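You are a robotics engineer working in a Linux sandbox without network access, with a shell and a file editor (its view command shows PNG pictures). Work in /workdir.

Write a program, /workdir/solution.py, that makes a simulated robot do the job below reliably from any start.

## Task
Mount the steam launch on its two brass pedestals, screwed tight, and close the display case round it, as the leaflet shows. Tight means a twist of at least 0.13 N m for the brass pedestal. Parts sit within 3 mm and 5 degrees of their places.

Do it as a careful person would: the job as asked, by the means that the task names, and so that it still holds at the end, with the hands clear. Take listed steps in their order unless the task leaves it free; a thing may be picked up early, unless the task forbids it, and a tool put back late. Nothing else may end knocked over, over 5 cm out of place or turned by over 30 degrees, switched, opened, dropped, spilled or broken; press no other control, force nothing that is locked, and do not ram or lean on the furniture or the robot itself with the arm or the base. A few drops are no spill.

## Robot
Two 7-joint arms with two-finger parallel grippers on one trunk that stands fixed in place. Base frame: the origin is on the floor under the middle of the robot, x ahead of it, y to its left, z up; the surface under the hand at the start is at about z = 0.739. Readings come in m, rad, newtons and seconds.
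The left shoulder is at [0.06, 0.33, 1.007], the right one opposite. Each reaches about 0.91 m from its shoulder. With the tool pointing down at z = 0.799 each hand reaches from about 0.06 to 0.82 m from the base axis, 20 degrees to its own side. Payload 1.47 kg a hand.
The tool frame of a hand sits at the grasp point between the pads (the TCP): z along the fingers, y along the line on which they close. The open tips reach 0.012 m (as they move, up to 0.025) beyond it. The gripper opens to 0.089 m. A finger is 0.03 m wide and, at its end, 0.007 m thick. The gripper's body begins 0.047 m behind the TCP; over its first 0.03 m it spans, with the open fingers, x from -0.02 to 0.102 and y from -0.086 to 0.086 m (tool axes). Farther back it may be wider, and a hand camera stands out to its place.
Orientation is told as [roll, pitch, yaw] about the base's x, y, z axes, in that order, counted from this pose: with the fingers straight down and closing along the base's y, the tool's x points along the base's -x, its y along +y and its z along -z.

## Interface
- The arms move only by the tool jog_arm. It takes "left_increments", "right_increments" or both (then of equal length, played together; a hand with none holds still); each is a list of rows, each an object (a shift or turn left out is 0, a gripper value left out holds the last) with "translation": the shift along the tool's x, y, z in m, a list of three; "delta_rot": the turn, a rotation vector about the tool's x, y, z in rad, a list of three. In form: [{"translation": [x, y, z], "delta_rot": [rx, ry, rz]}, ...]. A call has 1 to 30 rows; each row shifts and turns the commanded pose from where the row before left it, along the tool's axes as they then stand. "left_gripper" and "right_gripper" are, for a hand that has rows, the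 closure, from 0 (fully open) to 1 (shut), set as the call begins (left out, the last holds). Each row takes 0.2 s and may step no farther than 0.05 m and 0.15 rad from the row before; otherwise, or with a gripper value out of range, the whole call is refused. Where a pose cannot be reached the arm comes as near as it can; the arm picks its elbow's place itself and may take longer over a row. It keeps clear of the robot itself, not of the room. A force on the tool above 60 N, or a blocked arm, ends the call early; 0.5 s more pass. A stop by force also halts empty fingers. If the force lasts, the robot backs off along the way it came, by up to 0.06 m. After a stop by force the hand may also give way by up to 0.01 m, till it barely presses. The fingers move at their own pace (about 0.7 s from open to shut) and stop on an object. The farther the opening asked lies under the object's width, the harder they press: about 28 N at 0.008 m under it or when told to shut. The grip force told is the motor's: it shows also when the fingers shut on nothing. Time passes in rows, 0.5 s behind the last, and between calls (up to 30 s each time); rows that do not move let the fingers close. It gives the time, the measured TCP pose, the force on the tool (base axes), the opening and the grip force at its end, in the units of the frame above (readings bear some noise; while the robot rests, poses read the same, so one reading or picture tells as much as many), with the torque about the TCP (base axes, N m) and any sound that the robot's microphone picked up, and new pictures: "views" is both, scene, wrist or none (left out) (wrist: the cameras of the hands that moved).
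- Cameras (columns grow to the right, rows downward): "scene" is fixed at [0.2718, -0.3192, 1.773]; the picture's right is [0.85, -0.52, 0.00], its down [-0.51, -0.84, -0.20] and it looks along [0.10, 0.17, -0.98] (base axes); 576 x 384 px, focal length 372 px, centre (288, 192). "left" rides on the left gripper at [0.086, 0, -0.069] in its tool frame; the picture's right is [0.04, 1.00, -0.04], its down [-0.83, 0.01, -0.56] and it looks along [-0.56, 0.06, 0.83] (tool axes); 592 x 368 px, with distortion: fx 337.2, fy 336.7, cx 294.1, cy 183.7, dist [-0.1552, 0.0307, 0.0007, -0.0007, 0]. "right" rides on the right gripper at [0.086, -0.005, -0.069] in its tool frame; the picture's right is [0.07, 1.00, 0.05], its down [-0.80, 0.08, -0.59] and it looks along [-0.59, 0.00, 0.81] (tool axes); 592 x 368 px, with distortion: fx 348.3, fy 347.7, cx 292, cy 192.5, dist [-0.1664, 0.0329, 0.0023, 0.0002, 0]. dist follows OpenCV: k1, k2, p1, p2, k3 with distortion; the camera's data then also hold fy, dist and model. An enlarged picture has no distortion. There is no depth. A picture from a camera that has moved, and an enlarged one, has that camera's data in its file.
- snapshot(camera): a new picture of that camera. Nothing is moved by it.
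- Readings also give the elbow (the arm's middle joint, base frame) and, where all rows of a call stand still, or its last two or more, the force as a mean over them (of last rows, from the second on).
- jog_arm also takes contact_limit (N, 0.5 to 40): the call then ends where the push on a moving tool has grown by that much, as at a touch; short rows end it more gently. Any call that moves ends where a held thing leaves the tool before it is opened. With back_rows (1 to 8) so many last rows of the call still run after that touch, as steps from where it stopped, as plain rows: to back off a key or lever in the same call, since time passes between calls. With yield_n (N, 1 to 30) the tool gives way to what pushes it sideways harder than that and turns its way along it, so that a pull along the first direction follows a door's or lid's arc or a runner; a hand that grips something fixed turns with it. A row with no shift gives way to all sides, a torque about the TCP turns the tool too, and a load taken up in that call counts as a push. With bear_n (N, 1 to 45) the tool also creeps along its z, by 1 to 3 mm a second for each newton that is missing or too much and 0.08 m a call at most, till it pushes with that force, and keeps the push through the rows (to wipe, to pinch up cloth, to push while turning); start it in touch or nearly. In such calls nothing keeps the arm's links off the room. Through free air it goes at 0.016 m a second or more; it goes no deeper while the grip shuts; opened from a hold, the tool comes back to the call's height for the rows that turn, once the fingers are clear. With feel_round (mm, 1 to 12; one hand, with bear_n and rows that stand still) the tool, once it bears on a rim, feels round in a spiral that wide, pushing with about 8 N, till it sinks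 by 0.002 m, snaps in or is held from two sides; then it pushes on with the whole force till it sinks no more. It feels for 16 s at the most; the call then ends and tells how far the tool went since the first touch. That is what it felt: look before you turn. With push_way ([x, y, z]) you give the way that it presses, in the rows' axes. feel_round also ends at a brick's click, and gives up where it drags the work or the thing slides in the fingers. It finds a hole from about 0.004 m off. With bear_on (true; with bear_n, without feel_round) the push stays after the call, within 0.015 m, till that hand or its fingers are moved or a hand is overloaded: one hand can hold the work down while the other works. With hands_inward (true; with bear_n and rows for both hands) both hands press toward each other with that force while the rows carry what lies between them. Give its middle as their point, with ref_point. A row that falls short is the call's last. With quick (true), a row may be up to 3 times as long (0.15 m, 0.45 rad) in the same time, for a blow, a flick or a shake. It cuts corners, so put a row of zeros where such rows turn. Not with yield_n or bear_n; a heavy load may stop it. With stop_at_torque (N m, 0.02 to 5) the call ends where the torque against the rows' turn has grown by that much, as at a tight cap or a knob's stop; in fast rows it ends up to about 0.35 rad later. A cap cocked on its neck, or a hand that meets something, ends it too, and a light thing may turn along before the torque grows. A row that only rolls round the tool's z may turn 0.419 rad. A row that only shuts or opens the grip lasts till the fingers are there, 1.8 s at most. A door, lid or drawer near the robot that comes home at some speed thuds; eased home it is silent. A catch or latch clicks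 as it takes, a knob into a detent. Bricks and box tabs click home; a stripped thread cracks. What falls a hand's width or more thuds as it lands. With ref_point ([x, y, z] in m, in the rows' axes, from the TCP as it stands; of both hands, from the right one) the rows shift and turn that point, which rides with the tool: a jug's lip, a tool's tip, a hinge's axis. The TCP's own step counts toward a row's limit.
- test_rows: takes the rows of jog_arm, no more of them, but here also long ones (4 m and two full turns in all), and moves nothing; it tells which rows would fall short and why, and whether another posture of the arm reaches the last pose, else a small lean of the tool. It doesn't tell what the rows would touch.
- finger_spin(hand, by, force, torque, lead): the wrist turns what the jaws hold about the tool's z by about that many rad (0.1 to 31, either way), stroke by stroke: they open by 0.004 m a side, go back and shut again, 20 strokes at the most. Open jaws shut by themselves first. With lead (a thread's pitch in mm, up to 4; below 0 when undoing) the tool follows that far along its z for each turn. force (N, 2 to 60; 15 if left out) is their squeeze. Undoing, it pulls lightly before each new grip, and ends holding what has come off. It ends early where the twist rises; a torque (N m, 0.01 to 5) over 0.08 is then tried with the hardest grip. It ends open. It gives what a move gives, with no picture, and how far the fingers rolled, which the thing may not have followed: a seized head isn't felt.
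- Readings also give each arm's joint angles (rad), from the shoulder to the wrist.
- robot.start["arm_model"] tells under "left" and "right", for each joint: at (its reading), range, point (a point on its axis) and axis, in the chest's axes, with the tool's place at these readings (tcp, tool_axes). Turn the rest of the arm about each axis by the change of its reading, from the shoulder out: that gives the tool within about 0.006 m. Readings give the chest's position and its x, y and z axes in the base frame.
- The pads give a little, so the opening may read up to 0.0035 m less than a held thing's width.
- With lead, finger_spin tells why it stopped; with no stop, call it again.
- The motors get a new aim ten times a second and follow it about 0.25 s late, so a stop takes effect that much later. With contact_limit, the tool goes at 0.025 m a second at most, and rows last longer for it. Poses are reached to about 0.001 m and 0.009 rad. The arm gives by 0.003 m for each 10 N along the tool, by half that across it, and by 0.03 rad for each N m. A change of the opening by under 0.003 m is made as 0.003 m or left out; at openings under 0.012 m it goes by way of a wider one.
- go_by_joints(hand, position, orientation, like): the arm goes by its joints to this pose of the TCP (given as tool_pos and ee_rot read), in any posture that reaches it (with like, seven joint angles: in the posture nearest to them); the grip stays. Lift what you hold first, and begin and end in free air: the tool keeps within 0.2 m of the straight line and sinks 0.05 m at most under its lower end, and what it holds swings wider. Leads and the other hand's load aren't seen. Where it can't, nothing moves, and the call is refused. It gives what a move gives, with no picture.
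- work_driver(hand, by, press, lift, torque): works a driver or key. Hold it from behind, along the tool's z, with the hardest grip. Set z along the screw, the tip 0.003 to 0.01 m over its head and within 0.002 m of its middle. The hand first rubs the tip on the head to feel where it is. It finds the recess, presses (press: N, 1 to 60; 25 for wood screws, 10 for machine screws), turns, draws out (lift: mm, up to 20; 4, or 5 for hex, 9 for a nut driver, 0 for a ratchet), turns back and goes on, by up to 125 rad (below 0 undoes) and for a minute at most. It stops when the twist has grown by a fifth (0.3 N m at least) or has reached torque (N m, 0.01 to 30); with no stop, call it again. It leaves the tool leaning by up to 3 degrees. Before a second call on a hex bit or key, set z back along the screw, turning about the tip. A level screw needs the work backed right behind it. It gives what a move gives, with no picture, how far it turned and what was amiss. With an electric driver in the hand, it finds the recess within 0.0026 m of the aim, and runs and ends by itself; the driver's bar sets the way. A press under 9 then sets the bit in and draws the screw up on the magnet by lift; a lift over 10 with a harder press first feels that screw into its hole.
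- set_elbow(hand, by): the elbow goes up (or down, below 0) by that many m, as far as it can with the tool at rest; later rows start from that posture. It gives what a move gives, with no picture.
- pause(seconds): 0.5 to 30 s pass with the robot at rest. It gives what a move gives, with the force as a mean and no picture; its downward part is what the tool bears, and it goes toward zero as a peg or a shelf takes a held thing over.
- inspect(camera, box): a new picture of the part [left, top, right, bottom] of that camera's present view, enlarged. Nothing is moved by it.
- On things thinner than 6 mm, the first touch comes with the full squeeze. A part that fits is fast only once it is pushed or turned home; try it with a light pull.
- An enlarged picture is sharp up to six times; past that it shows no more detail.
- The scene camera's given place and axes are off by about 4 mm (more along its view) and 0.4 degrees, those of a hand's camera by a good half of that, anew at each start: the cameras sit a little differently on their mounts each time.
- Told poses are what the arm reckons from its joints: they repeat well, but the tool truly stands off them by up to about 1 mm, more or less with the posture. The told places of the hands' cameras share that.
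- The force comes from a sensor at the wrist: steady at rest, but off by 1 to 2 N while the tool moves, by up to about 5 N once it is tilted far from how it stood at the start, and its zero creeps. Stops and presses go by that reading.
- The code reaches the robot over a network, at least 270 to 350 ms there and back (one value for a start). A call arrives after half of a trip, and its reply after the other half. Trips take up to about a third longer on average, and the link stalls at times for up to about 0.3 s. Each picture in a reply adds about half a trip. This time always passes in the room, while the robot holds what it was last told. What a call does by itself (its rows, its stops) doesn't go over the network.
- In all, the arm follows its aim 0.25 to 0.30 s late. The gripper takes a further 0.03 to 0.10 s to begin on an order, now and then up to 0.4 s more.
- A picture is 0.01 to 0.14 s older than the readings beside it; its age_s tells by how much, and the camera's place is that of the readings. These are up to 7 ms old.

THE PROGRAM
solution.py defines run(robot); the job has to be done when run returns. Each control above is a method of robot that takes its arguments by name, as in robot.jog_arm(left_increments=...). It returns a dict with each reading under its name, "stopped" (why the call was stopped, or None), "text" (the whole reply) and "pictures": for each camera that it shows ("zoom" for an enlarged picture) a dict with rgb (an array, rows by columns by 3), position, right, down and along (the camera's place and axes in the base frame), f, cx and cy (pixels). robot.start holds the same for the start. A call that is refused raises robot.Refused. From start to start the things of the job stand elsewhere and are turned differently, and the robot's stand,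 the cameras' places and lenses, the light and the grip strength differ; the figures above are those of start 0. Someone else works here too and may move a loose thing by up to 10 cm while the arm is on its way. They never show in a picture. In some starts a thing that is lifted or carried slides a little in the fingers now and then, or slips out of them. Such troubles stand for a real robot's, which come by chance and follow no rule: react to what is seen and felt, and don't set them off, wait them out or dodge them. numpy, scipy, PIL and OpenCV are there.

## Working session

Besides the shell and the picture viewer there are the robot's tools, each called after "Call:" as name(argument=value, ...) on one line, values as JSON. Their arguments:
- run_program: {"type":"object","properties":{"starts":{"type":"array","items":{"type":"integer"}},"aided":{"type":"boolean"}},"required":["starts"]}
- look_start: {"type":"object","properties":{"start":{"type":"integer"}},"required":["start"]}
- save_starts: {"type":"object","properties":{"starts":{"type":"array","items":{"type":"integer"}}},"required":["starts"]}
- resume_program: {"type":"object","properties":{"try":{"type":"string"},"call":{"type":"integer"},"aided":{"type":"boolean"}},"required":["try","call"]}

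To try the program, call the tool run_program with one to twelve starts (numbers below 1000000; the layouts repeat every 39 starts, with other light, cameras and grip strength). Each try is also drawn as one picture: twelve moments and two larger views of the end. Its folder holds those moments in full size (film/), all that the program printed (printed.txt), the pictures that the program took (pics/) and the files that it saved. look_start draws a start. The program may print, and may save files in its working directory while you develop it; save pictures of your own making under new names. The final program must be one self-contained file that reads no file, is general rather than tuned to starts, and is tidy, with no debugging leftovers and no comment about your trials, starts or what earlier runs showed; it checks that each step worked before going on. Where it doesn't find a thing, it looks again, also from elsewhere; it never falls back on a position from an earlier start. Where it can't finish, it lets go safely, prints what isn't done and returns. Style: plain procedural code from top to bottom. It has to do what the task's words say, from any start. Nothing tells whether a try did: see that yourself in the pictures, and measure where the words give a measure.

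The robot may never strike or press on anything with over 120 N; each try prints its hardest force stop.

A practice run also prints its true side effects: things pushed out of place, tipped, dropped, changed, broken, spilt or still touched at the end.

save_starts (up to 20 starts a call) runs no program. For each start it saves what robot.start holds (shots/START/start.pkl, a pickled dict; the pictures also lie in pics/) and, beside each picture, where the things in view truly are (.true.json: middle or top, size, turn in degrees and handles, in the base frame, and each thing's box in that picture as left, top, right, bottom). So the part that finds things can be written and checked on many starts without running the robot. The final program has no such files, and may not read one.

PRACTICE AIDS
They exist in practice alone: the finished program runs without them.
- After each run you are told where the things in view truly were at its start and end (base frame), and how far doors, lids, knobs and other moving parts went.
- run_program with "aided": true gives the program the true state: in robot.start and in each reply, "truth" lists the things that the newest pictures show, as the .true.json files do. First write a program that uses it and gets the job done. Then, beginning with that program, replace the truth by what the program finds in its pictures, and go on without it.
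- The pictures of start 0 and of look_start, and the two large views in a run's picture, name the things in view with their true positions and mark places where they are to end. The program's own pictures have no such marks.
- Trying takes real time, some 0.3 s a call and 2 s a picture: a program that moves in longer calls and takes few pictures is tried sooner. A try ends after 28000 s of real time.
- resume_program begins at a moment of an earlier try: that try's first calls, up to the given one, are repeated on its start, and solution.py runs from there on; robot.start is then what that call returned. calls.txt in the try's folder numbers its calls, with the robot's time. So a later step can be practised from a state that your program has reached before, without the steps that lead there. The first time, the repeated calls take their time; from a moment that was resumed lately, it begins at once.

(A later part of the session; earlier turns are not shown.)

```bash
cd /workdir/dev; cat src/60_plan.py src/65_grips.py
```

```text
# ---------------------------------------------------------------- room to move

def other(hand):
    return HANDS[1 - HANDS.index(hand)]


def hand_balls(hand, width):
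    """Balls (x, y, z, radius) that fill the gripper and its camera, in the tool's frame."""
    gap, tip = width / 2 / MM, tip_length(width) / MM
    layers = ((3.5, 3.5, 3.5, 11.5, 5), (11, 4.5, 4.5, 10.5, 4), (20, 6, 6, 9, 3), (30, 8, 8, 7, 2),
              (43, 15, 14, 3, 2), (60, 21, 20, 0, 1))
    balls = [(x, side * (gap + out), tip - back, radius) for back, out, radius, span, count in layers
             for x in np.linspace(-span, span, count) for side in (-1, 1)]
    balls += [(0, side * y, z, radius) for side in (-1, 1)
              for y, z, radius in ((gap / 2 + 33, tip - 85, 20), (10, -67, 21), (28, -67, 21), (22, -92, 33))]
    balls += [(0, 0, -125, 42), (0, 0, -165, 45), (0, 0, -205, 48), (0, 0, -247, 50)]
    camera = carry(known["mount"][hand], -0.015 * Z) / MM
    return MM * np.array(balls + [(*camera, 26), (*(camera + (35, 0, -130)) / 2, 13)])


def arm_balls(hand, tools, width, elbow, wrist):
    """Centres of the balls that fill hand and arm at each tool pose, and their radii."""
    balls = hand_balls(hand, width)
    centres = np.einsum("nij,kj->nki", tools[:, :3, :3], balls[:, :3]) + tools[:, None, :3, 3]
    hinge = unit(np.cross(wrist - tools[:, :3, 3], tools[:, :3, 2]))
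    crank = elbow + 0.075 * unit(np.cross(wrist - elbow, Z))
    links = [wrist + 0.05 * hinge, wrist - 0.05 * hinge, crank, *np.linspace(wrist, elbow, 5)]
    return np.concatenate([centres, np.stack(links, 1)], 1), np.r_[balls[:, 3], 0.05, 0.05, np.full(6, 0.06)]


def distance_to(points, things):
    """About how far each point is from the nearest of the things."""
    nearest = np.full(points.shape[:-1], 1.0)
    for shape, frame in things:
        local = carry(inverse(frame), points) / known["size"]
        for solid in shape:
            corners = solid["rings"].reshape(-1, 3)
            beyond = np.maximum(corners.min(0) - local, local - corners.max(0))
            away = np.linalg.norm(np.maximum(beyond, 0), axis=-1) + np.minimum(beyond.max(-1), 0)
            near = away < 0.02 + 0.15 * np.ptp(corners, axis=0).max()
            if near.any():
                closer = np.min([(local[near] @ p[:, :3].T + p[:, 3]).max(1) for p in solid["pieces"]], 0)
                away[near] = np.maximum(away[near], closer)
            nearest = np.minimum(nearest, away)
    return nearest


def outline_points(name):
    """Points along the edges of the box round a part, in its frame."""
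    corners = corners_of(name)
    axes = [np.linspace(low, high, int((high - low) / 0.03) + 2) for low, high in zip(corners.min(0), corners.max(0))]
    return np.stack(np.meshgrid(*axes), -1).reshape(-1, 3)


def room(hand, tools, width, ignore=(), load=None, parked=True):
    """For each tool pose, the gap between the arm (and the load's points, in the tool's frame) and all else.

    The other arm counts as parked, or as where it is now.
    """
    tools = np.reshape(tools, (-1, 4, 4))
    centres, radii = arm_balls(hand, tools, width, *postures(hand, tools)[2:])
    if load is not None:
        centres = np.concatenate([np.einsum("nij,kj->nki", tools[:, :3, :3], load) + tools[:, None, :3, 3], centres], 1)
        radii = np.r_[np.zeros(len(load)), radii]
    things = things_but(*ignore, *known["held"].get(hand, ())[:1]) + [(SURROUNDINGS, known["at"]["board"])]
    gaps = distance_to(centres, things)
    for side, girth, count in ((hand, 0.11, -8), (other(hand), 0.14, None)):
        column = centres[:, :count] - shoulder_of(side)
        column[..., 2] = np.maximum(column[..., 2], 0)
        gaps[:, :count] = np.minimum(gaps[:, :count], np.linalg.norm(column, axis=-1) - girth)
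    if not parked or other(hand) in known["parked"]:
        joints = (postures(other(hand), known["parked"][other(hand)])[0][0] if parked else joints_of(other(hand)))
        elbow, wrist, tool = arm_at(other(hand), joints)
        theirs, their_radii = arm_balls(other(hand), tool[None], opening(other(hand)), elbow[None], wrist[None])
        between_arms = cdist(centres.reshape(-1, 3), theirs[0, -30:]) - their_radii[-30:]
        gaps = np.minimum(gaps, between_arms.min(1).reshape(gaps.shape) - 0.03)
    return (gaps - radii).min(1)


def ease(hand, tools):
    """For each tool pose, how well the arm reaches it: under 0 not at all, 1 with all to spare."""
    joints, spare, _, wrist = postures(hand, tools)
    out = np.linalg.norm((wrist - shoulder_of(hand))[:, :2], axis=1)
    return np.min([(spare - 0.004) / 0.04, (out - 0.12) / 0.1, (3.08 - joints[:, 3]) / 0.4,
                   (2.0 - np.abs(joints[:, 0])) / 0.3, (1.9 - np.abs(joints[:, 4])) / 0.4,
                   (joints[:, 5] - 0.3) / 0.3, (2.7 - joints[:, 5]) / 0.3,
                   (3.02 - np.abs(joints[:, 6])) / 0.2, np.ones(len(spare))], 0)


def load_points(hand):
    if hand not in known["held"]:
        return None
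    name, grip = known["held"][hand]
    return carry(grip, outline_points(name))


def way_to(hand, goal):
    """Poses that lead to the goal: up, round as the joints would go, and down, no higher than needed."""
    start, load = known["aim"][hand], load_points(hand)
    first, last = joints_of(hand), postures(hand, goal)[0][0]
    count = int(np.abs(last - first).max() / 0.12 + apart(start, goal)[0] / 0.06) + 2
    swing = [start] + [arm_at(hand, joints)[2] for joints in np.linspace(first, last, count)[1:-1]] + [goal]
    ends = room(hand, [start, goal], opening(hand), load=load, parked=False)
    best = None
    for height in min(start[2, 3], goal[2, 3]) + np.arange(0, 0.33, 0.025):
        corners = np.array([raised(frame, max(0, height - frame[2, 3])) for frame in swing])
        for _ in range(3):
            _, spare, _, wrist = postures(hand, corners)
            inward = unit((shoulder_of(hand) - wrist) * (1, 1, 0))
            corners[:, :3, 3] += inward * np.maximum(0.004 - spare, 0)[:, None]
        corners = [start, *corners, goal]
        path = [frame for a, b in zip(corners, corners[1:]) if sum(apart(a, b)) > 1e-6 for frame in line(a, b, 0.02)]
        if not path:
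            return [goal]
        places = np.array(path)[:, :3, 3]
        wanted = np.min([gap - 0.003 + 0.1 * np.linalg.norm((places - end[:3, 3])[:, :2], axis=1)
                         for gap, end in zip(ends, (start, goal))], 0)
        lack = np.max(np.minimum(wanted, 0.03) - room(hand, path, opening(hand), load=load, parked=False))
        if best is None or lack < best[0] - 0.001:
            best = lack, path
        if lack <= 0:
            break
    if best[0] > 0.02:
        raise Trouble(f"the {hand} hand finds no free way")
    return thinned(start, best[1])


def thinned(start, path):
    """As few poses of the path as make rows of an allowed length."""
    kept = [start]
    for frame, following in zip(path, path[1:]):
        distance, angle = apart(kept[-1], following)
        if distance > 0.042 or angle > 0.14 or angle_between(frame[:3, 3] - kept[-1][:3, 3],
                                                               following[:3, 3] - frame[:3, 3]) > 0.6:
            kept.append(frame)
    return kept[1:] + path[-1:]


def raise_elbow(hand, slack):
    wanted = postures(hand, tool_pose(hand))[2][0]
    if np.linalg.norm(wanted - known["reading"][hand + "_elbow"]) > slack:
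        act("set_elbow", hand=hand, by=0.2)
        print("   elbow", hand, mm(wanted - known["reading"][hand + "_elbow"]), known["reading"]["time_s"])  # DEV


def travel(hand, goal, width=None):
    """Go to the goal through free air, keeping the elbow up and off the wall."""
    path = way_to(hand, goal) + [goal]
    shoulder = carry(inverse(known["at"]["board"]), shoulder_of(hand))
    slack = np.clip(shoulder[1] + WALL - 0.19, 0.035, 0.12)
    for part in np.array_split(path, len(path) // (12 if slack < 0.1 else 30) + 1):
        if not follow(hand, part, width):
            raise Trouble(f"the {hand} hand was stopped on its way")
        raise_elbow(hand, slack)
    steady(hand, 0.85)


def park(hand):
    """Put the hand aside, as far out as the room allows."""
    if known["parked"].get(hand) is not known["aim"][hand]:
        side = 1 if hand == "left" else -1
        options = np.array([(out, yaw) for out in np.arange(-0.3, 0.8, 0.1) for yaw in np.arange(0, 6.2, 0.3)])
        poses = [shift(shoulder_of(hand) + 0.31 * level(side * out) + 0.06 * Z) @ turn(yaw * Z)
                 @ pose(TOOL_DOWN, (0, 0, 0)) for out, yaw in options]
        merit = (options[:, 0] + 2 * ease(hand, poses) - 0.3 * effort(hand, poses)
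                 + 100 * np.minimum(room(hand, poses, FULL_OPENING), 0.05))
        travel(hand, poses[np.argmax(merit)])
        known["parked"][hand] = known["aim"][hand]


def effort(hand, tools):
    """How far the joint that turns most has to go to each tool pose."""
    return np.abs(postures(hand, tools)[0] - joints_of(hand)).max(1)


def viewing_pose(hand, target, way, slant, distance):
    """The tool pose whose camera looks at the target, heading that way and slanting off the vertical."""
    along = np.sin(slant) * level(way) - np.cos(slant) * Z
    right = level(way + np.pi / 2)
    eye = pose(np.transpose([right, np.cross(along, right), along]), target - distance * along)
    return eye @ turn(-0.1 * X) @ inverse(known["mount"][hand])


def go_to_see(hand, name, points, distance, slant, way=None, unlike=()):
    """Bring the hand's camera to a free view of the points. Gives the heading of that view."""
    if other(hand) not in known["held"]:
        park(other(hand))
    points = np.reshape(points, (-1, 3))
    target, width = points.mean(0), None if hand in known["held"] else FULL_OPENING
    options = np.array([(w, max(slant + s, 0.05), distance + d) for w in np.arange(0, 6.2, np.pi / 12) + (way or 0)
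                        for s in (0, -0.2, 0.2, 0.4) for d in (0, 0.05, 0.12, 0.2)])
    poses = np.array([viewing_pose(hand, target, *option) for option in options])
    easy = ease(hand, poses)
    free = room(hand, poses, width or opening(hand), load=load_points(hand), parked=False) > 0.025
    usable = np.flatnonzero((easy > 0.1) & free)
    if not len(usable):
        raise Trouble(f"the {hand} hand finds no view of the {name}")
    options, poses = options[usable], poses[usable]
    cost = 0.12 * effort(hand, poses) - 0.3 * easy[usable] + 1.5 * np.abs(options[:, 1] - slant) + 4 * options[:, 2]
    if way is not None:
        cost += np.abs(wrap(options[:, 0] - way))
    for earlier in unlike:
        cost += 1.5 * np.maximum(0, 1.4 - np.abs(wrap(options[:, 0] - earlier)))
    for i in np.argsort(cost)[:40]:
        view = {"told": poses[i] @ known["mount"][hand], "camera": hand}
        covered = [behind(view, points, *thing) for thing in things_but(name, *known["held"].get(hand, ())[:1])]
        cost[i] -= 3 * (1 - np.mean(np.any(covered, 0)))
    best = np.argmin(cost)
    travel(hand, poses[best], width)
    return options[best, 0]


# ---------------------------------------------------------------- choosing grips

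def tips_at(point, along, across, width):
    """The tool pose with the finger tips at the point, pointing along and closing across."""
    return pose(np.transpose([np.cross(across, along), across, along]), point - tip_length(width) * along)


def both_ways(point, along, across, width, play, cost):
    """A grip in a part's frame, with the camera on either side."""
    tools = [tips_at(point, along, side * across, width) for side in (-1, 1)]
    return [{"tool": tool, "shut": tool, "width": width, "open": width + play, "cost": cost} for tool in tools]


def foot_width():
    return sized(2 * FOOT_RADIUS * np.cos(np.pi / 12))


def foot_grips():
    """On the flats of an upright pedestal's foot, from above."""
    return [grip for flat in np.arange(6) * np.pi / 6
            for grip in both_ways(3 * MM * Z, -Z, level(flat), foot_width(), 0.011, 0)]


def upper_flat(frame):
    return level(np.round(heading(frame[2, :3]) / FLAT) * FLAT)


def side_grips(frame):
    """On the flats of a lying pedestal's foot; it swings square to fingers that come a little askew."""
    up, grips = upper_flat(frame), []
    for lean, skew in product((0.35, 0.17, 0, -0.17), (0, -0.2, 0.2)):
        back = np.cos(lean) * up + np.sin(lean) * Z
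        tips = (2.8 * MM - foot_width() / 2 + 0.015 * abs(np.sin(lean))) * up + (0.015 * np.cos(lean) - 0.5 * MM) * Z
        grips += [dict(grip, tool=turn_about(0.005 * Z, skew * up) @ grip["tool"])
                  for grip in both_ways(tips, -back, np.cross(Z, up), foot_width(), 0.011, 3 * abs(skew))]
    return grips


def any_grips(frame):
    """Any way to get hold of a pedestal: on two flats or end to end, with any part of the finger tips."""
    up, grips = frame[2, :3], []
    pinches = [(level(i * FLAT), foot_width(), FOOT_HEIGHT / 2) for i in range(6)]
    for across, width, height in pinches + [(Z, sized(PEDESTAL_HEIGHT), PEDESTAL_HEIGHT / 2)]:
        if abs(across @ up) < 0.6:
            aside = unit(np.cross(across, up))
            for lean, off, depth in product(np.linspace(-1, 1, 11), (0, -0.01, 0.01), (0.002, 0.005, 0.009)):
                along = np.sin(lean) * aside + np.cos(lean) * np.cross(across, aside)
                grips += both_ways(sized(height) * Z + depth * along + off * np.cross(across, along), along, across,
                                   width, 0.009, abs(lean) / 2 + abs(across @ up) + 30 * abs(off) + 0.002 / depth)
    return grips


def launch_grips():
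    """Across the hull from above, or over the ends of the cabin's roof from any side."""
    grips = []
    for x, pitch in product((-3, -18, 12), (0, -0.25, 0.25, -0.5, 0.5)):
        along = np.sin(pitch) * X - np.cos(pitch) * Z
        grips += both_ways(sized((x, 0, DECK)) + 0.014 * along, along, Y, sized(BEAM), 0.014,
                           abs(x + 3) / 60 + abs(pitch))
    for roll in np.radians(np.arange(-60, 61, 10)):
        back, edge = np.sin(roll) * Y + np.cos(roll) * Z, np.cos(roll) * Y - np.sin(roll) * Z
        slope = np.tan(abs(roll) + 1e-6)
        corner = (sized((-39.8, 0, 48.1)) + 2 * MM * Z
                  + np.sign(roll) * np.clip(3.7 * (1 / slope - slope), -3, 15) * MM * Y)
        grips += both_ways(corner - np.sign(roll) * 0.015 * edge, -back, X, sized(49), 0.008, 1 + abs(roll))
    return grips


def pane_grips(name):
    """On the top edge; off the middle and leaning in the pane's plane if the reach asks for it."""
    half, grips = sized(PANE_LENGTH[kind_of(name)] / 2), []
    for share, lean in product((0, -0.3, 0.3, -0.6, 0.6), np.linspace(-0.8, 0.8, 9)):
        along = np.sin(lean) * X - np.cos(lean) * Z
        grips += both_ways(sized(PANE_HEIGHT) * Z + share * half * X + (0.028 - 0.01 * abs(lean)) * along, along, Y,
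                           sized(PANE_THICKNESS), 0.013, 12 * abs(share * half) + abs(lean))
    return grips


def knob_grips():
    grips = []
    for yaw in np.arange(12) * np.pi / 12:
        for lean in (0, -0.25, 0.25, -0.5, 0.5):
            along = np.sin(lean) * level(yaw) - np.cos(lean) * Z
            grips += both_ways(sized(26.2) * Z + (0.009 - 0.005 * abs(lean)) * along, along, level(yaw + np.pi / 2),
                               sized(2 * KNOB_RADIUS), 0.014, 1.5 * abs(lean) + 0.3 * abs(np.cos(yaw)))
    return grips


def merit_of(hand, tools, width, ignore=(), rise=0.05):
    """How good it is to come down from the rise to each tool pose: 0 at best, under -50 if it can't be done."""
    tools = np.reshape(tools, (-1, 4, 4))
    easy = np.minimum(ease(hand, tools), ease(hand, raised(tools, rise)))
    merit = np.full(len(tools), -100.0)
    if np.any(reached := easy > 0):
        tools, easy = tools[reached], easy[reached]
        gap = np.min([room(hand, raised(tools, height), width, ignore) for height in (0, 0.015, 0.04, 0.07)], 0)
        wide = room(hand, raised(tools, 0.008), width, ignore)
        merit[reached] = np.where(gap > 0.5 * MM, 100 * np.minimum(wide - 0.01, 0) - 2 * (1 - easy) ** 3, -100)
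    return merit


def plan_carry(name, grips, goals, hands=HANDS, rise=0.05, costs=0):
    """The best hand and grip, and their merit, for taking the part to one of the goals; None if there is no way."""
    plans = []
    tools, shut, widths, prices = (np.array([grip[key] for grip in grips]) for key in ("tool", "shut", "open", "cost"))
    for hand, width in product(hands, np.unique(widths)):
        chosen = np.flatnonzero(widths == width)
        merit = merit_of(hand, known["at"][name] @ tools[chosen], width, [name]) - prices[chosen]
        chosen, merit = chosen[merit > -50], merit[merit > -50]
        if len(chosen) and len(goals):
            placing = merit_of(hand, np.array(goals)[:, None] @ shut[chosen], width, [name], rise)
            merit += np.max(placing.reshape(len(goals), -1) - np.reshape(costs, (-1, 1)), 0)
        if np.any(merit > -50):
            plans.append((hand, grips[chosen[merit.argmax()]], merit.max()))
    print("   plan", name, [(p[0], round(float(p[2]), 2), round(float(p[1]["cost"]), 2)) for p in plans])  # DEV
    return max(plans, key=lambda plan: plan[2], default=None)
```

```bash
cd /workdir/dev; cat src/70_find.py src/80_handle.py
```

```text
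# ---------------------------------------------------------------- finding the parts

def hunt_on_board(name, views, near=None, reach=1.0):
    """Hunt for a part as it may rest on or beside the board, within reach of a point."""
    board = known["at"]["board"]
    x, y, _ = (0, 0, 0) if near is None else carry(inverse(board), near)
    roll = {"base": 0, "lid": 0, "launch": 1.75, "pedestal": 1.85}.get(kind_of(name), 0.12)
    sunk, above = (-0.014, 0.012) if roll > 1 else (-0.002, 0.006)
    yaw = 0.5 if "pane" in name else 3.5
    low = (max(x - reach, -0.23), max(y - reach, -0.5), sunk, -yaw, -roll)
    high = (min(x + reach, 0.22), min(y + reach, 0.42), above, yaw, roll)
    frame, score = hunt(name, views, board, low, high, 4000 if reach < 0.05 else 30000 if roll else 8000)
    print("   hunt", name, round(score, 2), mm(carry(inverse(board), frame[:3, 3])).round(), frame[2, 2].round(2))  # DEV
    return frame, score


def look_round(hand, name, points, distance, slants, margin):
    ways, views = [], []
    for slant in slants:
        ways.append(go_to_see(hand, name, points, distance, slant, unlike=ways))
        views.append(close_up(hand, points, margin))
    return views


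def nearer_hand(point):
    return "left" if point[1] > 0 else "right"


def find_board():
    """Look down from in front of both shoulders and find the board. Gives the pictures."""
    height = TABLE_HEIGHT + BOARD_THICKNESS * MM
    views = [as_view(known["lens"][camera], camera) for camera in known["lens"]]
    bounds = (0.35, -0.25, TABLE_HEIGHT, -0.4, 0), (0.65, 0.3, TABLE_HEIGHT, 0.4, 0)
    known["at"]["board"] = shift((0.45, 0.1, height))
    for hand, side in zip(HANDS, (1, -1)):
        raise_elbow(hand, 0.03)
        travel(hand, viewing_pose(hand, np.array([0.54, side * 0.26, height]), np.pi, 0.15, 0.46), FULL_OPENING)
        views.append(snapshot(hand))
    board, score = hunt("board", views, np.eye(4), *bounds, 4000)
    known["at"]["board"], support = fit("board", board, views[-2:], 0.012, LEVEL, 0.03)
    print("board", score, support, known["size"])  # DEV
    return views[-2:]


def survey():
    """Find all parts roughly."""
    views = find_board()
    for hand, side in zip(HANDS, (1, -1)):
        board = known["at"]["board"]
        go_to_see(hand, "board", spot(board, (-70, side * 130, 0)), 0.42, 0.2, way=heading(-board[:3, 0]))
        views.append(snapshot(hand))
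    known["at"]["board"] = board = fit("board", board, views, 0.008, LEVEL, 0.03)[0]
    for name in ("base", "lid", "launch", "pedestal 1", "pedestal 2"):
        known["at"][name] = hunt_on_board(name, views)[0]
    known["at"]["base"] = fit("base", known["at"]["base"], views, 0.006, LEVEL, 0.02)[0]
    known["at"].update({name: board @ shift(sized(slot)) for name, slot in RACK.items()})


def touch_floor(hand):
    """How much higher than thought the finger tips find the base's floor; None if they can't get there."""
    floor = spot(known["at"]["base"], (0, 0, FLOOR))
    tools = [tips_at(floor + 0.008 * Z, -Z, level(yaw), 0) for yaw in np.arange(0, 6.2, 0.3)]
    merit = merit_of(hand, tools, 0.03, rise=0.11) - 0.05 * effort(hand, tools)
    if merit.max() < -50:
        return None
    travel(hand, raised(tools[merit.argmax()], 0.13), 0)
    if not glance(hand, "base", (1e-6,) * 6):
        raise Trouble("the base has moved")
    glide(hand, raised(tools[merit.argmax()], 0.012))
    lower(hand, 0.035, 2.5)
    error = carry(tool_pose(hand), tip_length(0) * Z)[2] - floor[2]
    lift(hand, 0.13, 0.03)
    return error


def calibrate(hand):
    """Measure the base closely and by touch, and with it the parts' size and the hand's camera."""
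    before = base = known["at"]["base"]
    views = look_round(hand, "base", carry(base, outline_points("base")), 0.36, (0.4,), 0.005)
    for end in (1, -1):
        tops = spot(base, [(end * POST_X, side * POST_Y, POST_TOP) for side in (-1, 1)])
        views += look_round(hand, "base", tops, 0.17, (0.7, 0.3), 0.015)
    base, support = fit("base", base, views, 0.005, LEVEL, 0.02, [hand])
    print("calib", hand, round(support, 2), round(known["size"], 4), mm(known["fix"][hand]), rel(before, base))  # DEV
    if support < 0.7:
        raise Trouble("the base has moved")
    known["at"]["base"] = base
    error = touch_floor(hand)
    base = raised(base, before[2, 3] - base[2, 3] if error is None else error)
    known["at"]["base"], support = fit("base", base, views, 0.002, SLIDING, 0.02, [hand])
    known["at"]["board"][2, 3] = base[2, 3]
    print("touch", error and mm(error), round(support, 2), round(known["size"], 4), mm(known["fix"][hand]))  # DEV


def find_plate(hand):
    """Turn the base's frame so that the name plate lies on its -y side."""
    base = known["at"]["base"]
    if base[0, 1] < 0:
        base = base @ turn(np.pi * Z)
    plate, wood = (spot(base, [(i * x, -61, z) for x in xs for i in (-1, 1) for z in (13, 15, 17)])
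                   for xs in (range(2, 36, 3), range(60, 110, 4)))
    go_to_see(hand, "", plate - 0.003 * base[:3, 1], 0.22, 0.8, way=heading(base[:3, 1]))
    view = close_up(hand, wood)
    redness = tints(view)[..., 0]
    contrast = np.median(sample(redness, project(view, wood))) - np.median(sample(redness, project(view, plate)))
    print("plate", contrast)  # DEV
    known["at"]["base"] = base if contrast > 0.12 else base @ turn(np.pi * Z)


def find_panes():
    board, views = known["at"]["board"], []
    for way, slant in ((0.6, 0.4), (1.57, 0.5), (2.6, 0.4)):
        go_to_see("left", "", spot(board, (20, 250, 70)), 0.3, slant, way=way + heading(board[:3, 0]))
        views.append(snapshot("left"))
    for name in RACK:
        del known["at"][name]
    for name in RACK:
        frame = hunt_on_board(name, views, spot(board, (40, 250, 0)), 0.13)[0]
        known["at"][name], support = fit(name, frame, views, 0.0015, LOOSE)
        print("  ", name, round(support, 2))  # DEV


def guesses(name, views):
    """Frames from which to start fitting a part, going by its colours near where it was."""
    before = known["at"][name]
    if "pane" in name:
        return [before @ turn_about(sized(PANE_HEIGHT) * Z, lean * X) for lean in np.linspace(-0.09, 0.09, 7)]
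    frame = hunt_on_board(name, views, middle_of(name), 0.025)[0]
    if name == "base":
        frame[2, 3] = known["at"]["board"][2, 3]
        return [frame @ turn(np.pi * Z * (frame[:3, 0] @ before[:3, 0] < 0))]
    if name in PEDESTALS:
        tilt, axis = angle_between(Z, frame[:3, 2]), unit(np.cross(Z, frame[:3, 2]))
        changes = 0, np.round(tilt / (np.pi / 2)) * np.pi / 2 - tilt
        return [turn_about(spot(frame, (0, 0, 8)), change * axis) @ frame @ turn(spin * Z)
                for change in changes for spin in np.arange(3) * FLAT / 3]
    return [frame]


def measure(hand, name):
    """Look at a loose part from two sides. True if it is near where it was thought to be."""
    distance = {"pedestal": 0.17, "launch": 0.24}.get(kind_of(name), 0.3)
    views = look_round(hand, name, carry(known["at"][name], outline_points(name)), distance, (0.3, 0.6), 0.02)
    doubt = 0.004 if name in ("base", "launch", "lid") else 0.0015
    fits = [fit(name, frame, views, doubt, SLIDING if name == "base" else LOOSE) for frame in guesses(name, views)]
    frame, support = max(fits, key=lambda found: found[1])
    print("measure", name, hand, round(support, 2), err(name, frame), frame[2, 2].round(3))  # DEV
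    if support > 0.62:
        known["at"][name] = frame
    return support > 0.62


def find(hand, name):
    """Measure a loose part, searching ever wider if it is no longer where it was."""
    for reach in (0.15, 1.0, 1.0):
        if measure(hand, name):
            return
        board = known["at"]["board"]
        spots = [middle_of(name)] if reach < 1 else spot(board, [(-30, -200, 0), (-30, 200, 0)])
        views = [view for point in spots
                 for view in look_round(hand if reach < 1 else nearer_hand(point), name, point, 0.4, (0.15, 0.3), 0.3)]
        known["at"][name] = hunt_on_board(name, views, middle_of(name), reach)[0]
    raise Trouble(f"the {name} is not to be found")


def glance(hand, name, freedom, doubt=0.002, least=0.55):
    """From where the hand is, check and correct a part's frame. False if the part isn't there."""
    view = close_up(hand, carry(known["at"][name], outline_points(name)))
    frame, support = fit(name, known["at"][name], [view], doubt, freedom)
    print("   glance", name, round(support, 2), rel(known["at"][name], frame), err(name, frame))  # DEV
    if support > least:
        known["at"][name] = frame
    return support > least




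# ---------------------------------------------------------------- taking and placing

def holder(name):
    return next((hand for hand, held in known["held"].items() if held[0] == name), None)


def tool_for(hand, frame):
    """The tool pose that brings the held part to the frame."""
    return frame @ inverse(known["held"][hand][1])


def top_of(name):
    return carry(known["at"][name], corners_of(name))[:, 2].max()


def take(hand, name, grip):
    """Come down on the part and grip it."""
    park(other(hand))
    tool = known["at"][name] @ grip["tool"]
    rise = top_of(name) - carry(tool, tip_length(grip["open"]) * Z)[2] + 0.015 * abs(tool[2, 0]) + 0.012
    travel(hand, raised(tool, rise), grip["open"])
    sideways = 0.002 * np.abs(known["at"][name][:3, :3].T @ tool[:3, 1])
    if not glance(hand, name, (*sideways + (0.02 if "pane" in name else 0.2) * MM, 1e-4, 1e-4, 1e-4), least=0.4):
        raise Trouble(f"the {name} has moved")
    glide(hand, raised(known["at"][name] @ grip["tool"], rise - 0.006))
    if not lower(hand, rise - 0.006, 4) and tool_pose(hand)[2, 3] > tool[2, 3] + 0.002:
        raise Trouble(f"something is in the way to the {name}")
    set_fingers(hand, 0)
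    print("   grip", name, hand, mm(opening(hand)), mm(grip["width"]), rel(known["at"][name] @ grip["tool"], tool_pose(hand)))  # DEV
    if abs(opening(hand) - grip["width"]) > 0.0015 + 0.1 * grip["width"]:
        set_fingers(hand, grip["open"])
        raise Trouble(f"the fingers missed the {name}")
    held = inverse(tool_pose(hand)) @ known["at"][name]
    pinch = held @ grip["shut"] @ shift(0.015 * Z)
    square = shift(-pinch[1, 3] * Y) @ turn_about(pinch[:3, 3], np.cross(pinch[:3, 1], Y))
    known["held"][hand], known["width"][hand] = (name, square @ held), opening(hand)


def fetch(name, make_plan):
    """Find the part and grip it as make_plan(hands) says. Gives the hand."""
    plan = make_plan(HANDS)
    hand = plan[0] if plan else nearer_hand(middle_of(name))
    find(hand, name)
    plan = make_plan([hand]) or make_plan([other(hand)])
    if not plan:
        raise Trouble(f"there is no way to carry the {name}")
    take(plan[0], name, plan[1])
    return plan[0]


def look_in_hand(hand, freedom):
    """Measure how the held part sits in the fingers."""
    name = known["held"][hand][0]
    if not glance(hand, name, freedom, 0.004):
        raise Trouble(f"the {name} does not sit in the fingers as it should")
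    known["held"][hand] = name, inverse(tool_pose(hand)) @ known["at"][name]


def check_base(hand):
    if not glance(hand, "base", SLIDING):
        park(hand)
        find(other(hand), "base")
        raise Trouble("the base has moved")


def in_base(x, y, z, yaw=0.0):
    return known["at"]["base"] @ shift(sized((x, y, z))) @ turn(yaw * Z)


def let_go(hand, play, rise):
    relieve(hand)
    del known["held"][hand]
    set_fingers(hand, opening(hand) + play)
    glide(hand, raised(known["aim"][hand], rise), 0.02)


def handiest(hand, goals, rise, costs=0):
    """Which of the frames the hand can best bring its part to."""
    tools = tool_for(hand, np.array(goals))
    return np.argmax(merit_of(hand, tools, opening(hand) + 0.012, rise=rise) - costs - 0.03 * effort(hand, tools))


def confirm(hand, name, goal):
    """Look whether a part that was let go sits at its goal in the case."""
    wanted = inverse(known["at"]["base"]) @ goal
    known["at"][name] = goal
    views = look_round(hand, name, carry(goal, outline_points(name)), 0.28, (0.35, 0.65), 0.03)
    base, base_support = fit("base", known["at"]["base"], views, 0.003, LEVEL)
    frame, support = fit(name, base @ wanted, views, 0.0015, LOOSE)
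    distance, angle = apart(base @ wanted, frame)
    print("confirm", name, round(base_support, 2), round(support, 2), rel(base @ wanted, frame))  # DEV
    if min(support, base_support) < 0.5 or distance > 0.0025 or angle > 0.05:
        raise Trouble(f"the {name} does not sit in its place")
    base[2, 3] = known["at"]["base"][2, 3]
    known["at"].update({"base": base, name: base @ wanted})


def height_over(name, goal):
    return known["at"][name][2, 3] - goal[2, 3]
```

```bash
cd /workdir/dev; cat src/82_pedestal.py src/84_case.py src/99_run.py; cat exp9.py devtail.py res.sh mk.sh
```

```text
# ---------------------------------------------------------------- the pedestals

def upright(name):
    return known["at"][name][2, 2] > 0.85


def free_spots(name, count=8):
    """Places on the board, some way apart, with the most room round them."""
    board = known["at"]["board"]
    spots = spot(board, [(x, y, 0) for x in range(-125, 126, 25) for y in range(-340, 341, 20)])
    gaps = distance_to(spots + 0.004 * Z, things_but(name, "board") + [(SHAPES["board"][1:], board)])
    merit = np.minimum(gaps, 0.07) - 0.08 * np.linalg.norm(spots - middle_of("base"), axis=1) - (gaps < 0.03)
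    chosen = []
    while len(chosen) < count and merit.max() > -0.5:
        chosen.append(spots[merit.argmax()])
        merit[np.linalg.norm(spots - chosen[-1], axis=1) < 0.05] = -1
    return chosen


def tilted_stands(name, up):
    """Frames, and their costs, of a pedestal that leans on its foot's rim so little that it will drop upright."""
    options = list(product(free_spots(name), np.arange(12) * np.pi / 6, (0.25, 0.4, 0.55)))
    goals = [shift(point + MM * Z) @ turn(yaw * Z) @ turn(tilt * np.cross(up, Z)) @ shift(foot_width() / 2 * up)
             for point, yaw, tilt in options]
    return np.array(goals), 2 * np.array([tilt for _, _, tilt in options])


def set_down(hand, goals, costs):
    name = known["held"][hand][0]  # DEV
    goal = goals[handiest(hand, goals, 0.04, costs)]
    travel(hand, raised(tool_for(hand, goal), 0.02))
    lower(hand, 0.028, 2.5)
    print("   down", goal[2, 2].round(2), rel(goal, known["at"][name]), force(hand))  # DEV
    let_go(hand, 0.012, 0.05)


def stand_up(name):
    """Set a lying pedestal on its foot; one that is hemmed in is only brought into the open."""
    frame = known["at"][name]
    goals, costs = tilted_stands(name, upper_flat(frame))
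    plan = abs(frame[2, 2]) < 0.5 and plan_carry(name, side_grips(frame), goals, HANDS, 0.04, costs)
    if not plan:
        under = np.r_[middle_of(name)[:2], carry(frame, corners_of(name))[:, 2].min()]
        goals = np.array([shift(point) @ turn(yaw * Z) @ shift(-under) @ frame
                          for point in free_spots(name)[:4] for yaw in np.arange(12) * np.pi / 6])
        plan, costs = plan_carry(name, any_grips(frame), []), CHANCE.uniform(0, 0.1, len(goals))
    if not plan:
        raise Trouble(f"there is no room to take the {name}")
    take(plan[0], name, plan[1])
    lift(plan[0], 0.03)
    set_down(plan[0], goals, costs)


def screwing_pose(seat, yaw):
    """The tool pose for a pedestal that stands at the seat, with the camera heading that way."""
    return tips_at(seat + 3.5 * MM * Z, -Z, level(yaw - np.pi / 2), foot_width())


def free_sector(hand, seat):
    """The first heading and the size of the widest clockwise swing that the hand can make round the seat."""
    step = np.pi / 36
    yaws = heading(shoulder_of(hand) - seat) - step * np.arange(1, 72)
    tools = np.array([screwing_pose(seat + 0.001 * Z, yaw) for yaw in yaws])
    posts = distance_to(np.array([carry(tool, hand_balls(hand, 0.036)[:, :3]) for tool in tools]),
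                        [(SHAPES["base"][2:6], known["at"]["base"])]) - hand_balls(hand, 0.036)[:, 3]
    free = (ease(hand, tools) > 0.2) & (posts.min(1) > 0.008) & (room(hand, tools, 0.036, ["base", *PEDESTALS]) > 0.01)
    runs = ndimage.label(free)[0]
    widest = np.flatnonzero(runs == np.argmax(np.bincount(runs, minlength=2)[1:]) + 1)
    return (yaws[widest[0]], step * (len(widest) - 1)) if len(widest) else (0, 0)


def seat_of(stud):
    return spot(known["at"]["base"], (stud * STUD_X, 0, FLOOR))


def plan_screwing(name, stud, hands):
    plans, grips = [], foot_grips()
    tools = known["at"][name] @ np.array([grip["tool"] for grip in grips])
    for hand in hands:
        first, size = free_sector(hand, seat_of(stud))
        merit = (merit_of(hand, tools, grips[0]["open"], [name]) - 0.05 * effort(hand, tools) + min(size, np.pi)
                 + ease(hand, raised(screwing_pose(seat_of(stud), first - size / 2), 0.1)))
        if size > 2 * FLAT and merit.max() > -50:
            plans.append((merit.max(), hand, grips[merit.argmax()]))
    return max(plans, key=lambda plan: plan[0])[1:] if plans else None


def put_on_stud(hand, name, stud, yaw):
    """Lower the held pedestal till the stud is in its bore."""
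    travel(hand, raised(screwing_pose(seat_of(stud), yaw), 0.125))
    check_base(hand)
    glide(hand, raised(screwing_pose(seat_of(stud), yaw), 0.04))
    check_base(hand)
    look_in_hand(hand, LOOSE)
    frame = known["at"][name]
    goal = pose((turn(np.cross(frame[:3, 2], Z)) @ frame)[:3, :3], seat_of(stud))
    for offset in [0 * X] + [1.3 * MM * level(angle) for angle in np.arange(6) * np.pi / 3]:
        glide(hand, shift(offset + 0.015 * Z) @ tool_for(hand, goal), 0.01)
        lower(hand, 0.015, 8, 0.003)
        print("   on stud", rel(goal, known["at"][name]), force(hand))  # DEV
        if height_over(name, goal) < 0.005:
            return
    raise Trouble(f"the {name} does not go on its stud")


def spin(hand, by, step, sink=0.0, wait=0, **options):
    """Turn clockwise about the upright through the pedestal, after some rows of rest."""
    start, count = known["aim"][hand], int(abs(by) / step) + 1
    shares = np.r_[np.zeros(wait), np.arange(1, count + 1) / count]
    middle = carry(start, 0.02 * Z)
    return follow(hand, [raised(turn_about(middle, -share * by * Z) @ start, -share * sink) for share in shares],
                  **options)


def tighten(hand, stroke, idle):
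    """Turn on in small steps, holding the base down. True once the twist is well over what is asked."""
    set_fingers(hand, 0)
    press(hand, 5, idle[0], 0.004)
    most = gone = 0
    while gone < stroke and (gone < 0.3 or most > 0.06):
        step = 0.08 if most < 0.11 else 0.035
        spin(hand, step, 0.03)
        now, gone = abs(twist(hand) - idle[1]), gone + step
        print("   tight", round(now, 3), force(hand), opening(hand))  # DEV
        if now > 0.21 or (most > 0.16 and now < most - 0.03):
            return True
        most = max(most, now)
    return False


def screw_down(hand, name, stroke, idle):
    """Turn the pedestal stroke by stroke, gripping flat after flat, till it is tight."""
    del known["held"][hand]
    known["aim"][hand] = tool = tool_pose(hand)
    ready, free = turn_about(carry(tool, 0.02 * Z), np.cross(tool[:3, 2], -Z)) @ tool, True
    for _ in range(int(32 / stroke) + 6):
        if free:
            free = spin(hand, stroke, 0.15, 0.0008 + PITCH * stroke / 2 / np.pi, 3, width=0, stop_at_torque=0.07)
        elif tighten(hand, stroke, idle):
            return
        else:
            free = abs(twist(hand) - idle[1]) < 0.06
        print("   stroke", free, rel(ready, tool_pose(hand)), force(hand), twist(hand), opening(hand))  # DEV
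        gone = (heading(ready[:3, 0]) - heading(tool_pose(hand)[:3, 0]) + 0.5) % (2 * np.pi) - 0.5
        back = np.round(gone / FLAT - 0.3) * FLAT
        spin(hand, -back, 0.4, -0.0008, 3, width=foot_width() + 0.01)
        ready, known["aim"][hand] = raised(ready, -PITCH * back / 2 / np.pi), tool_pose(hand)
        move(hand, ready @ turn((gone - back) * Z))
    raise Trouble(f"the {name} does not get tight")


def mount_pedestal(name):
    stud = 1 if name == PEDESTALS[0] else -1
    for _ in range(4):
        if holder(name):
            break
        find(nearer_hand(middle_of(name)), name)
        plan = upright(name) and plan_screwing(name, stud, HANDS)
        if plan:
            take(plan[0], name, plan[1])
            lift(plan[0], 0.03)
        else:
            stand_up(name)
    hand = holder(name)
    if not hand:
        raise Trouble(f"the {name} does not stay on its foot")
    first, size = free_sector(hand, seat_of(stud))
    stroke = min(size // FLAT - 1, 6) * FLAT
    first -= (size - stroke - FLAT) / 2 + 0.2 * FLAT
    print("   sector", hand, first, size, stroke)  # DEV
    idle = force(hand)[2], twist(hand)
    put_on_stud(hand, name, stud, first)
    screw_down(hand, name, stroke, idle)
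    known["at"][name] = pose(tool_pose(hand)[:3, :3] @ TOOL_DOWN, seat_of(stud))
    known["aim"][hand] = tool_pose(hand)
    set_fingers(hand, foot_width() + 0.012)
    lift(hand, 0.04)
    glance(hand, "base", SLIDING)
    glance(hand, name, (0.0002, 0.0002, 0.01, 1e-4, 1e-4, 0.2))
    lift(hand, 0.08, 0.03)


# ---------------------------------------------------------------- the launch, the panes and the lid

def feel_in(hand, goal, depth, offsets):
    """Lower the held part from just over the depth above its goal till it enters, trying each offset (mm, mm, rad)."""
    name = known["held"][hand][0]
    for x, y, yaw in offsets:
        mouth = raised(goal @ nudge((x * MM, y * MM, 0, 0, 0, yaw)), depth)
        glide(hand, raised(tool_for(hand, mouth), 0.005), 0.01)
        print("   over", rel(mouth, known["at"][name]))  # DEV
        lower(hand, 0.015, 4)
        print("   feel", (x, y, yaw), rel(raised(goal, depth), known["at"][name]), force(hand), known["reading"][hand + "_wrist_torque"])  # DEV
        if height_over(name, mouth) < -min(0.007, 0.7 * depth):
            return
        glide(hand, raised(known["aim"][hand], 0.009))
    raise Trouble(f"the {name} does not go in")


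def launch_goal():
    return in_base(0, 0, FLOOR + PEDESTAL_HEIGHT - KEEL)


def mount_launch(name):
    hand = holder(name)
    if not hand:
        hand = fetch(name, lambda hands: plan_carry(name, launch_grips(), [launch_goal()], hands, 0.1))
        lift(hand, 0.04)
    travel(hand, raised(tool_for(hand, launch_goal()), 0.11))
    check_base(hand)
    look_in_hand(hand, LOOSE)
    glide(hand, raised(tool_for(hand, launch_goal()), 0.035))
    look_in_hand(hand, LOOSE)
    feel_in(hand, launch_goal(), sized(KEEL), [(0, 0, 0), (2, 0, 0), (-2, 0, 0), (0, 2, 0), (0, -2, 0)])
    lower(hand, 0.015, 10)
    print("   push", rel(launch_goal(), known["at"][name]), force(hand))  # DEV
    let_go(hand, 0.012, 0.1)
    confirm(hand, name, launch_goal())


def slot_frames(name, side):
    """The two ways round in which a pane can stand on that side of the case."""
    if "short" in name:
        return [in_base(side * POST_X, 0, FLOOR, yaw) for yaw in (np.pi / 2, -np.pi / 2)]
    return [in_base(0, side * POST_Y, FLOOR, yaw) for yaw in (0, np.pi)]


def plan_pane(name, side, hands=HANDS):
    return plan_carry(name, pane_grips(name), slot_frames(name, side), hands, sized(POST_TOP - FLOOR) + 0.012)


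def slide_pane_in(name, side):
    depth = sized(POST_TOP - FLOOR)
    hand = holder(name)
    if not hand:
        hand = fetch(name, lambda hands: plan_pane(name, side, hands))
        lift(hand, depth + 0.01 if height_over(name, known["at"]["base"]) > 0.016 else 0.03, 0.008)
    way = handiest(hand, slot_frames(name, side), depth + 0.012)
    above = raised(tool_for(hand, slot_frames(name, side)[way]), depth + 0.015)
    travel(hand, shift(0.03 * unit((middle_of("base") - above[:3, 3]) * (1, 1, 0))) @ above)
    check_base(hand)
    goal = slot_frames(name, side)[way]
    glide(hand, raised(tool_for(hand, goal), depth + 0.015))
    true_hold(hand)  # DEV
    skew = 1.6 / PANE_LENGTH[kind_of(name)]
    feel_in(hand, goal, depth, [(0, 0, 0), (0, 0.8, 0), (0, -0.8, 0), (0.9, 0, 0), (-0.9, 0, 0), (0, 0, skew), (0, 0, -skew)])
    lower(hand, height_over(name, goal) + 0.008, 8, 0.005)
    print("   down", rel(goal, known["at"][name]), force(hand), known["reading"][hand + "_wrist_torque"])  # DEV
    if height_over(name, goal) > 0.012:
        lift(hand, depth + 0.015 - height_over(name, goal), 0.008)
        raise Trouble(f"the {name} sticks")
    let_go(hand, 0.012, 0.05)
    confirm(hand, name, goal)


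def mount_pane(name):
    """Put a pane in the side that suits it and its twin; a side that is hard to reach is served from the other."""
    twin = next(pane for pane in RACK if pane != name and kind_of(pane) == kind_of(name))
    if name not in known["side"]:
        merit = {(pane, side): (plan_pane(pane, side) or (0, 0, -9))[2] for pane in (name, twin) for side in (-1, 1)}
        side = max((-1, 1), key=lambda side: merit[name, side] + merit[twin, -side])
        if min(merit[name, side], merit[twin, -side]) < -2:
            side = min((-1, 1), key=lambda side: merit[name, side])
            known["via"].add(name)
        known["side"].update({name: side, twin: -side})
    if name in known["via"]:
        slide_pane_in(name, -known["side"][name])
        known["via"].remove(name)
    slide_pane_in(name, known["side"][name])


def lid_goals():
    return [in_base(0, 0, POST_TOP - LID_REBATE, yaw) for yaw in (0, np.pi)]


def mount_lid(name):
    hand = holder(name)
    if not hand:
        hand = fetch(name, lambda hands: plan_carry(name, knob_grips(), lid_goals(), hands, 0.035))
        lift(hand, 0.04)
    look_in_hand(hand, LOOSE)
    way = handiest(hand, lid_goals(), 0.035)
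    travel(hand, raised(tool_for(hand, lid_goals()[way]), 0.035))
    look_in_hand(hand, LOOSE)
    check_base(hand)
    goal = lid_goals()[way]
    feel_in(hand, goal, sized(LID_REBATE), [(0, 0, 0), (0, 1.2, 0), (0, -1.2, 0), (1.2, 0, 0), (-1.2, 0, 0)])
    lower(hand, 0.01, 10)
    print("   push", rel(goal, known["at"][name]), force(hand))  # DEV
    let_go(hand, 0.014, 0.05)
    confirm(hand, name, goal)




# ---------------------------------------------------------------- the job

def insist(step, *arguments):
    """Do a step, and again from wherever it went wrong."""
    for left in range(ATTEMPTS - 1, -1, -1):
        try:
            return step(*arguments)
        except (Trouble, known["robot"].Refused) as trouble:
            print(f"Trouble: {trouble}")
            if not left:
                raise

def run(robot):
  import traceback
  try:
    if RESUME: resume(robot,RESUME)
    else: wake(robot);survey();checkpoint('survey')
    near=nearer_hand(middle_of('base'))
    for tag,f,*a in [('cal1',calibrate,near),('cal2',calibrate,other(near)),('plate',find_plate,near),('panes',find_panes),('p1',mount_pedestal,'pedestal 1'),('p2',mount_pedestal,'pedestal 2'),('launch',mount_launch,'launch'),
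      ('s1',mount_pane,'short pane 1'),('s2',mount_pane,'short pane 2'),('l1',mount_pane,'long pane 1'),('l2',mount_pane,'long pane 2'),('lid',mount_lid,'lid')]:
        if tag in known['done']: continue
        for k in range(TRIES):
            try: f(*a);break
            except Trouble as e:
                print('TROUBLE',e);checkpoint('t%d'%(len(LOG)+known.get('call0',0)))
        else: return
        known['done'].append(tag);checkpoint(tag)
    for h in HANDS: park(h)
    print('Done')
  except Exception: print(traceback.format_exc())
  finally: dump()
# ---- development helpers
import pickle, time
np.set_printoptions(precision=4, suppress=True, linewidth=160)
LOG = []
import builtins,os
def print(*a,**k):
    s=' '.join(map(str,a))
    if 'robot' not in known or not hasattr(known['robot'],'jog_arm'): return builtins.print(s)
    open('log.txt','a').write('%d %s\n'%(len(LOG)+known.get('call0',0),s))
    if s.startswith(('TROUBLE','Trace','Not done','Trouble','Done')) or '>>' in s: builtins.print(len(LOG)+known.get('call0',0),s[-900:])
_act = act
def act(control, **a):
    try:
        r = _act(control, **a)
    except known['robot'].Refused as e:
        print('REFUSED', control, e); raise
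    LOG.append((control, a, {k: v for k, v in r.items() if k != 'pictures'}))
    if r['stopped'] and 'was asked' not in r['stopped'] and 'amount asked' not in r['stopped']: print('   [%d] stop:' % len(LOG), r['stopped'][:150])
    for l in r['text'].split('\n'):
        if l and control!='set_elbow' and not l.startswith(('left_','right_','chest','left joints','right joints','time','stopped','taken','stops so far')) and 'cx and cy' not in l: print('   [%d] >> %s'%(len(LOG),l[:160]))
    return r
def extra():
    return [l for l in known['reading']['text'].split('\n') if not l.startswith(('left_', 'right_', 'chest', 'left joints', 'right joints'))]
def truth(name):
    return [t for t in known['reading']['truth'] if t['name'] == name]

VIEWS=[]
_snapshot,_close_up=snapshot,close_up
def _keep(v):
    v['call']=len(LOG); v['at']={k:f.copy() for k,f in known['at'].items()}; VIEWS.append(v); return v
def snapshot(*a,**k): return _keep(_snapshot(*a,**k))
def close_up(*a,**k): return _keep(_close_up(*a,**k))
def state(): return {k:v for k,v in known.items() if k!='robot'}
def checkpoint(tag):
    import copy
    print('== checkpoint',tag,'call',len(LOG)+known.get('call0',0),'t',known['reading']['time_s'])
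    pickle.dump(dict(state(),call0=len(LOG)+known.get('call0',0)),open('ck_%s.pkl'%tag,'wb'))
def resume(robot,path):
    known.clear(); known.update(pickle.load(open(path,'rb')),robot=robot); known['reading'].update(robot.start)
def dump():
    checkpoint('end')
    pickle.dump((VIEWS,state(),LOG),open('data.pkl','wb'))
def mm(v): return np.round(np.array(v)*1000,2)
def rel(a,b):
    e=inverse(a)@b; return '%s mm %s mrad'%(mm(e[:3,3]),np.round(turn_of(e)*1000,1))
def truth_frames(T=None):
    out={};n={}
    names={'display case base':'base','model steam launch':'launch','display case lid':'lid','brass pedestal':'pedestal','long pane':'long pane','short pane':'short pane','display case project board':'board'}
    for t in (T or known['reading']['truth']):
        k=names.get(t['name'])
        if not k: continue
        F=shift(t['centre'])@turn(Z*np.radians(t['yaw']))
        if k=='board': F=F@turn(Z*np.pi/2)@shift(Z*(.0117-t['size'][2]/2))
        else: F=F@turn(X*np.radians(t['tilt'] if 'pane' not in k else 0))@shift(-Z*t['size'][2]/2)
        if k in('pedestal','long pane','short pane'): n[k]=n.get(k,0)+1; k+=' %d'%n[k]
        out[k]=F
    return out
def err(n,F):
    T=known['reading'].get('truth')
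    if not T: return ''
    c=corners_of(n);m=(c.min(0)+c.max(0))/2
    d=[carry(F,m)-carry(G,m) for k,G in truth_frames([t for t in T if 'centre' in t and 'yaw' in t]).items() if kind_of(k)==kind_of(n)]
    return 'err %s'%mm(min(d,key=np.linalg.norm)).round(1) if d else ''

def true_hold(h):
    if 'truth' in known['reading']:
        n=known['held'][h][0];snapshot(h)
        print('   hold',n,err(n,known['at'][n]),[(t.get('tilt'),t['yaw']) for t in known['reading']['truth'] if t['name']==kind_of(n) and np.linalg.norm(t['centre']-middle_of(n))<.03])
#!/bin/bash
cd /workdir/dev; if [ "$1" = none ]; then echo "RESUME=None;TRIES=${2:-1}" > cfg.py; else echo "RESUME='$(ls /workdir/runs/$1/ck_$2.pkl)';TRIES=${3:-1}" > cfg.py; grep "checkpoint $2 " -h /workdir/runs/$1/*.txt; fi; ./mk.sh cfg.py exp9.py
#!/bin/bash
cd /workdir/dev; cat $(ls src/*.py | grep -v 99_) devtail.py "$@" > ../solution.py; python3 -m py_compile ../solution.py
```

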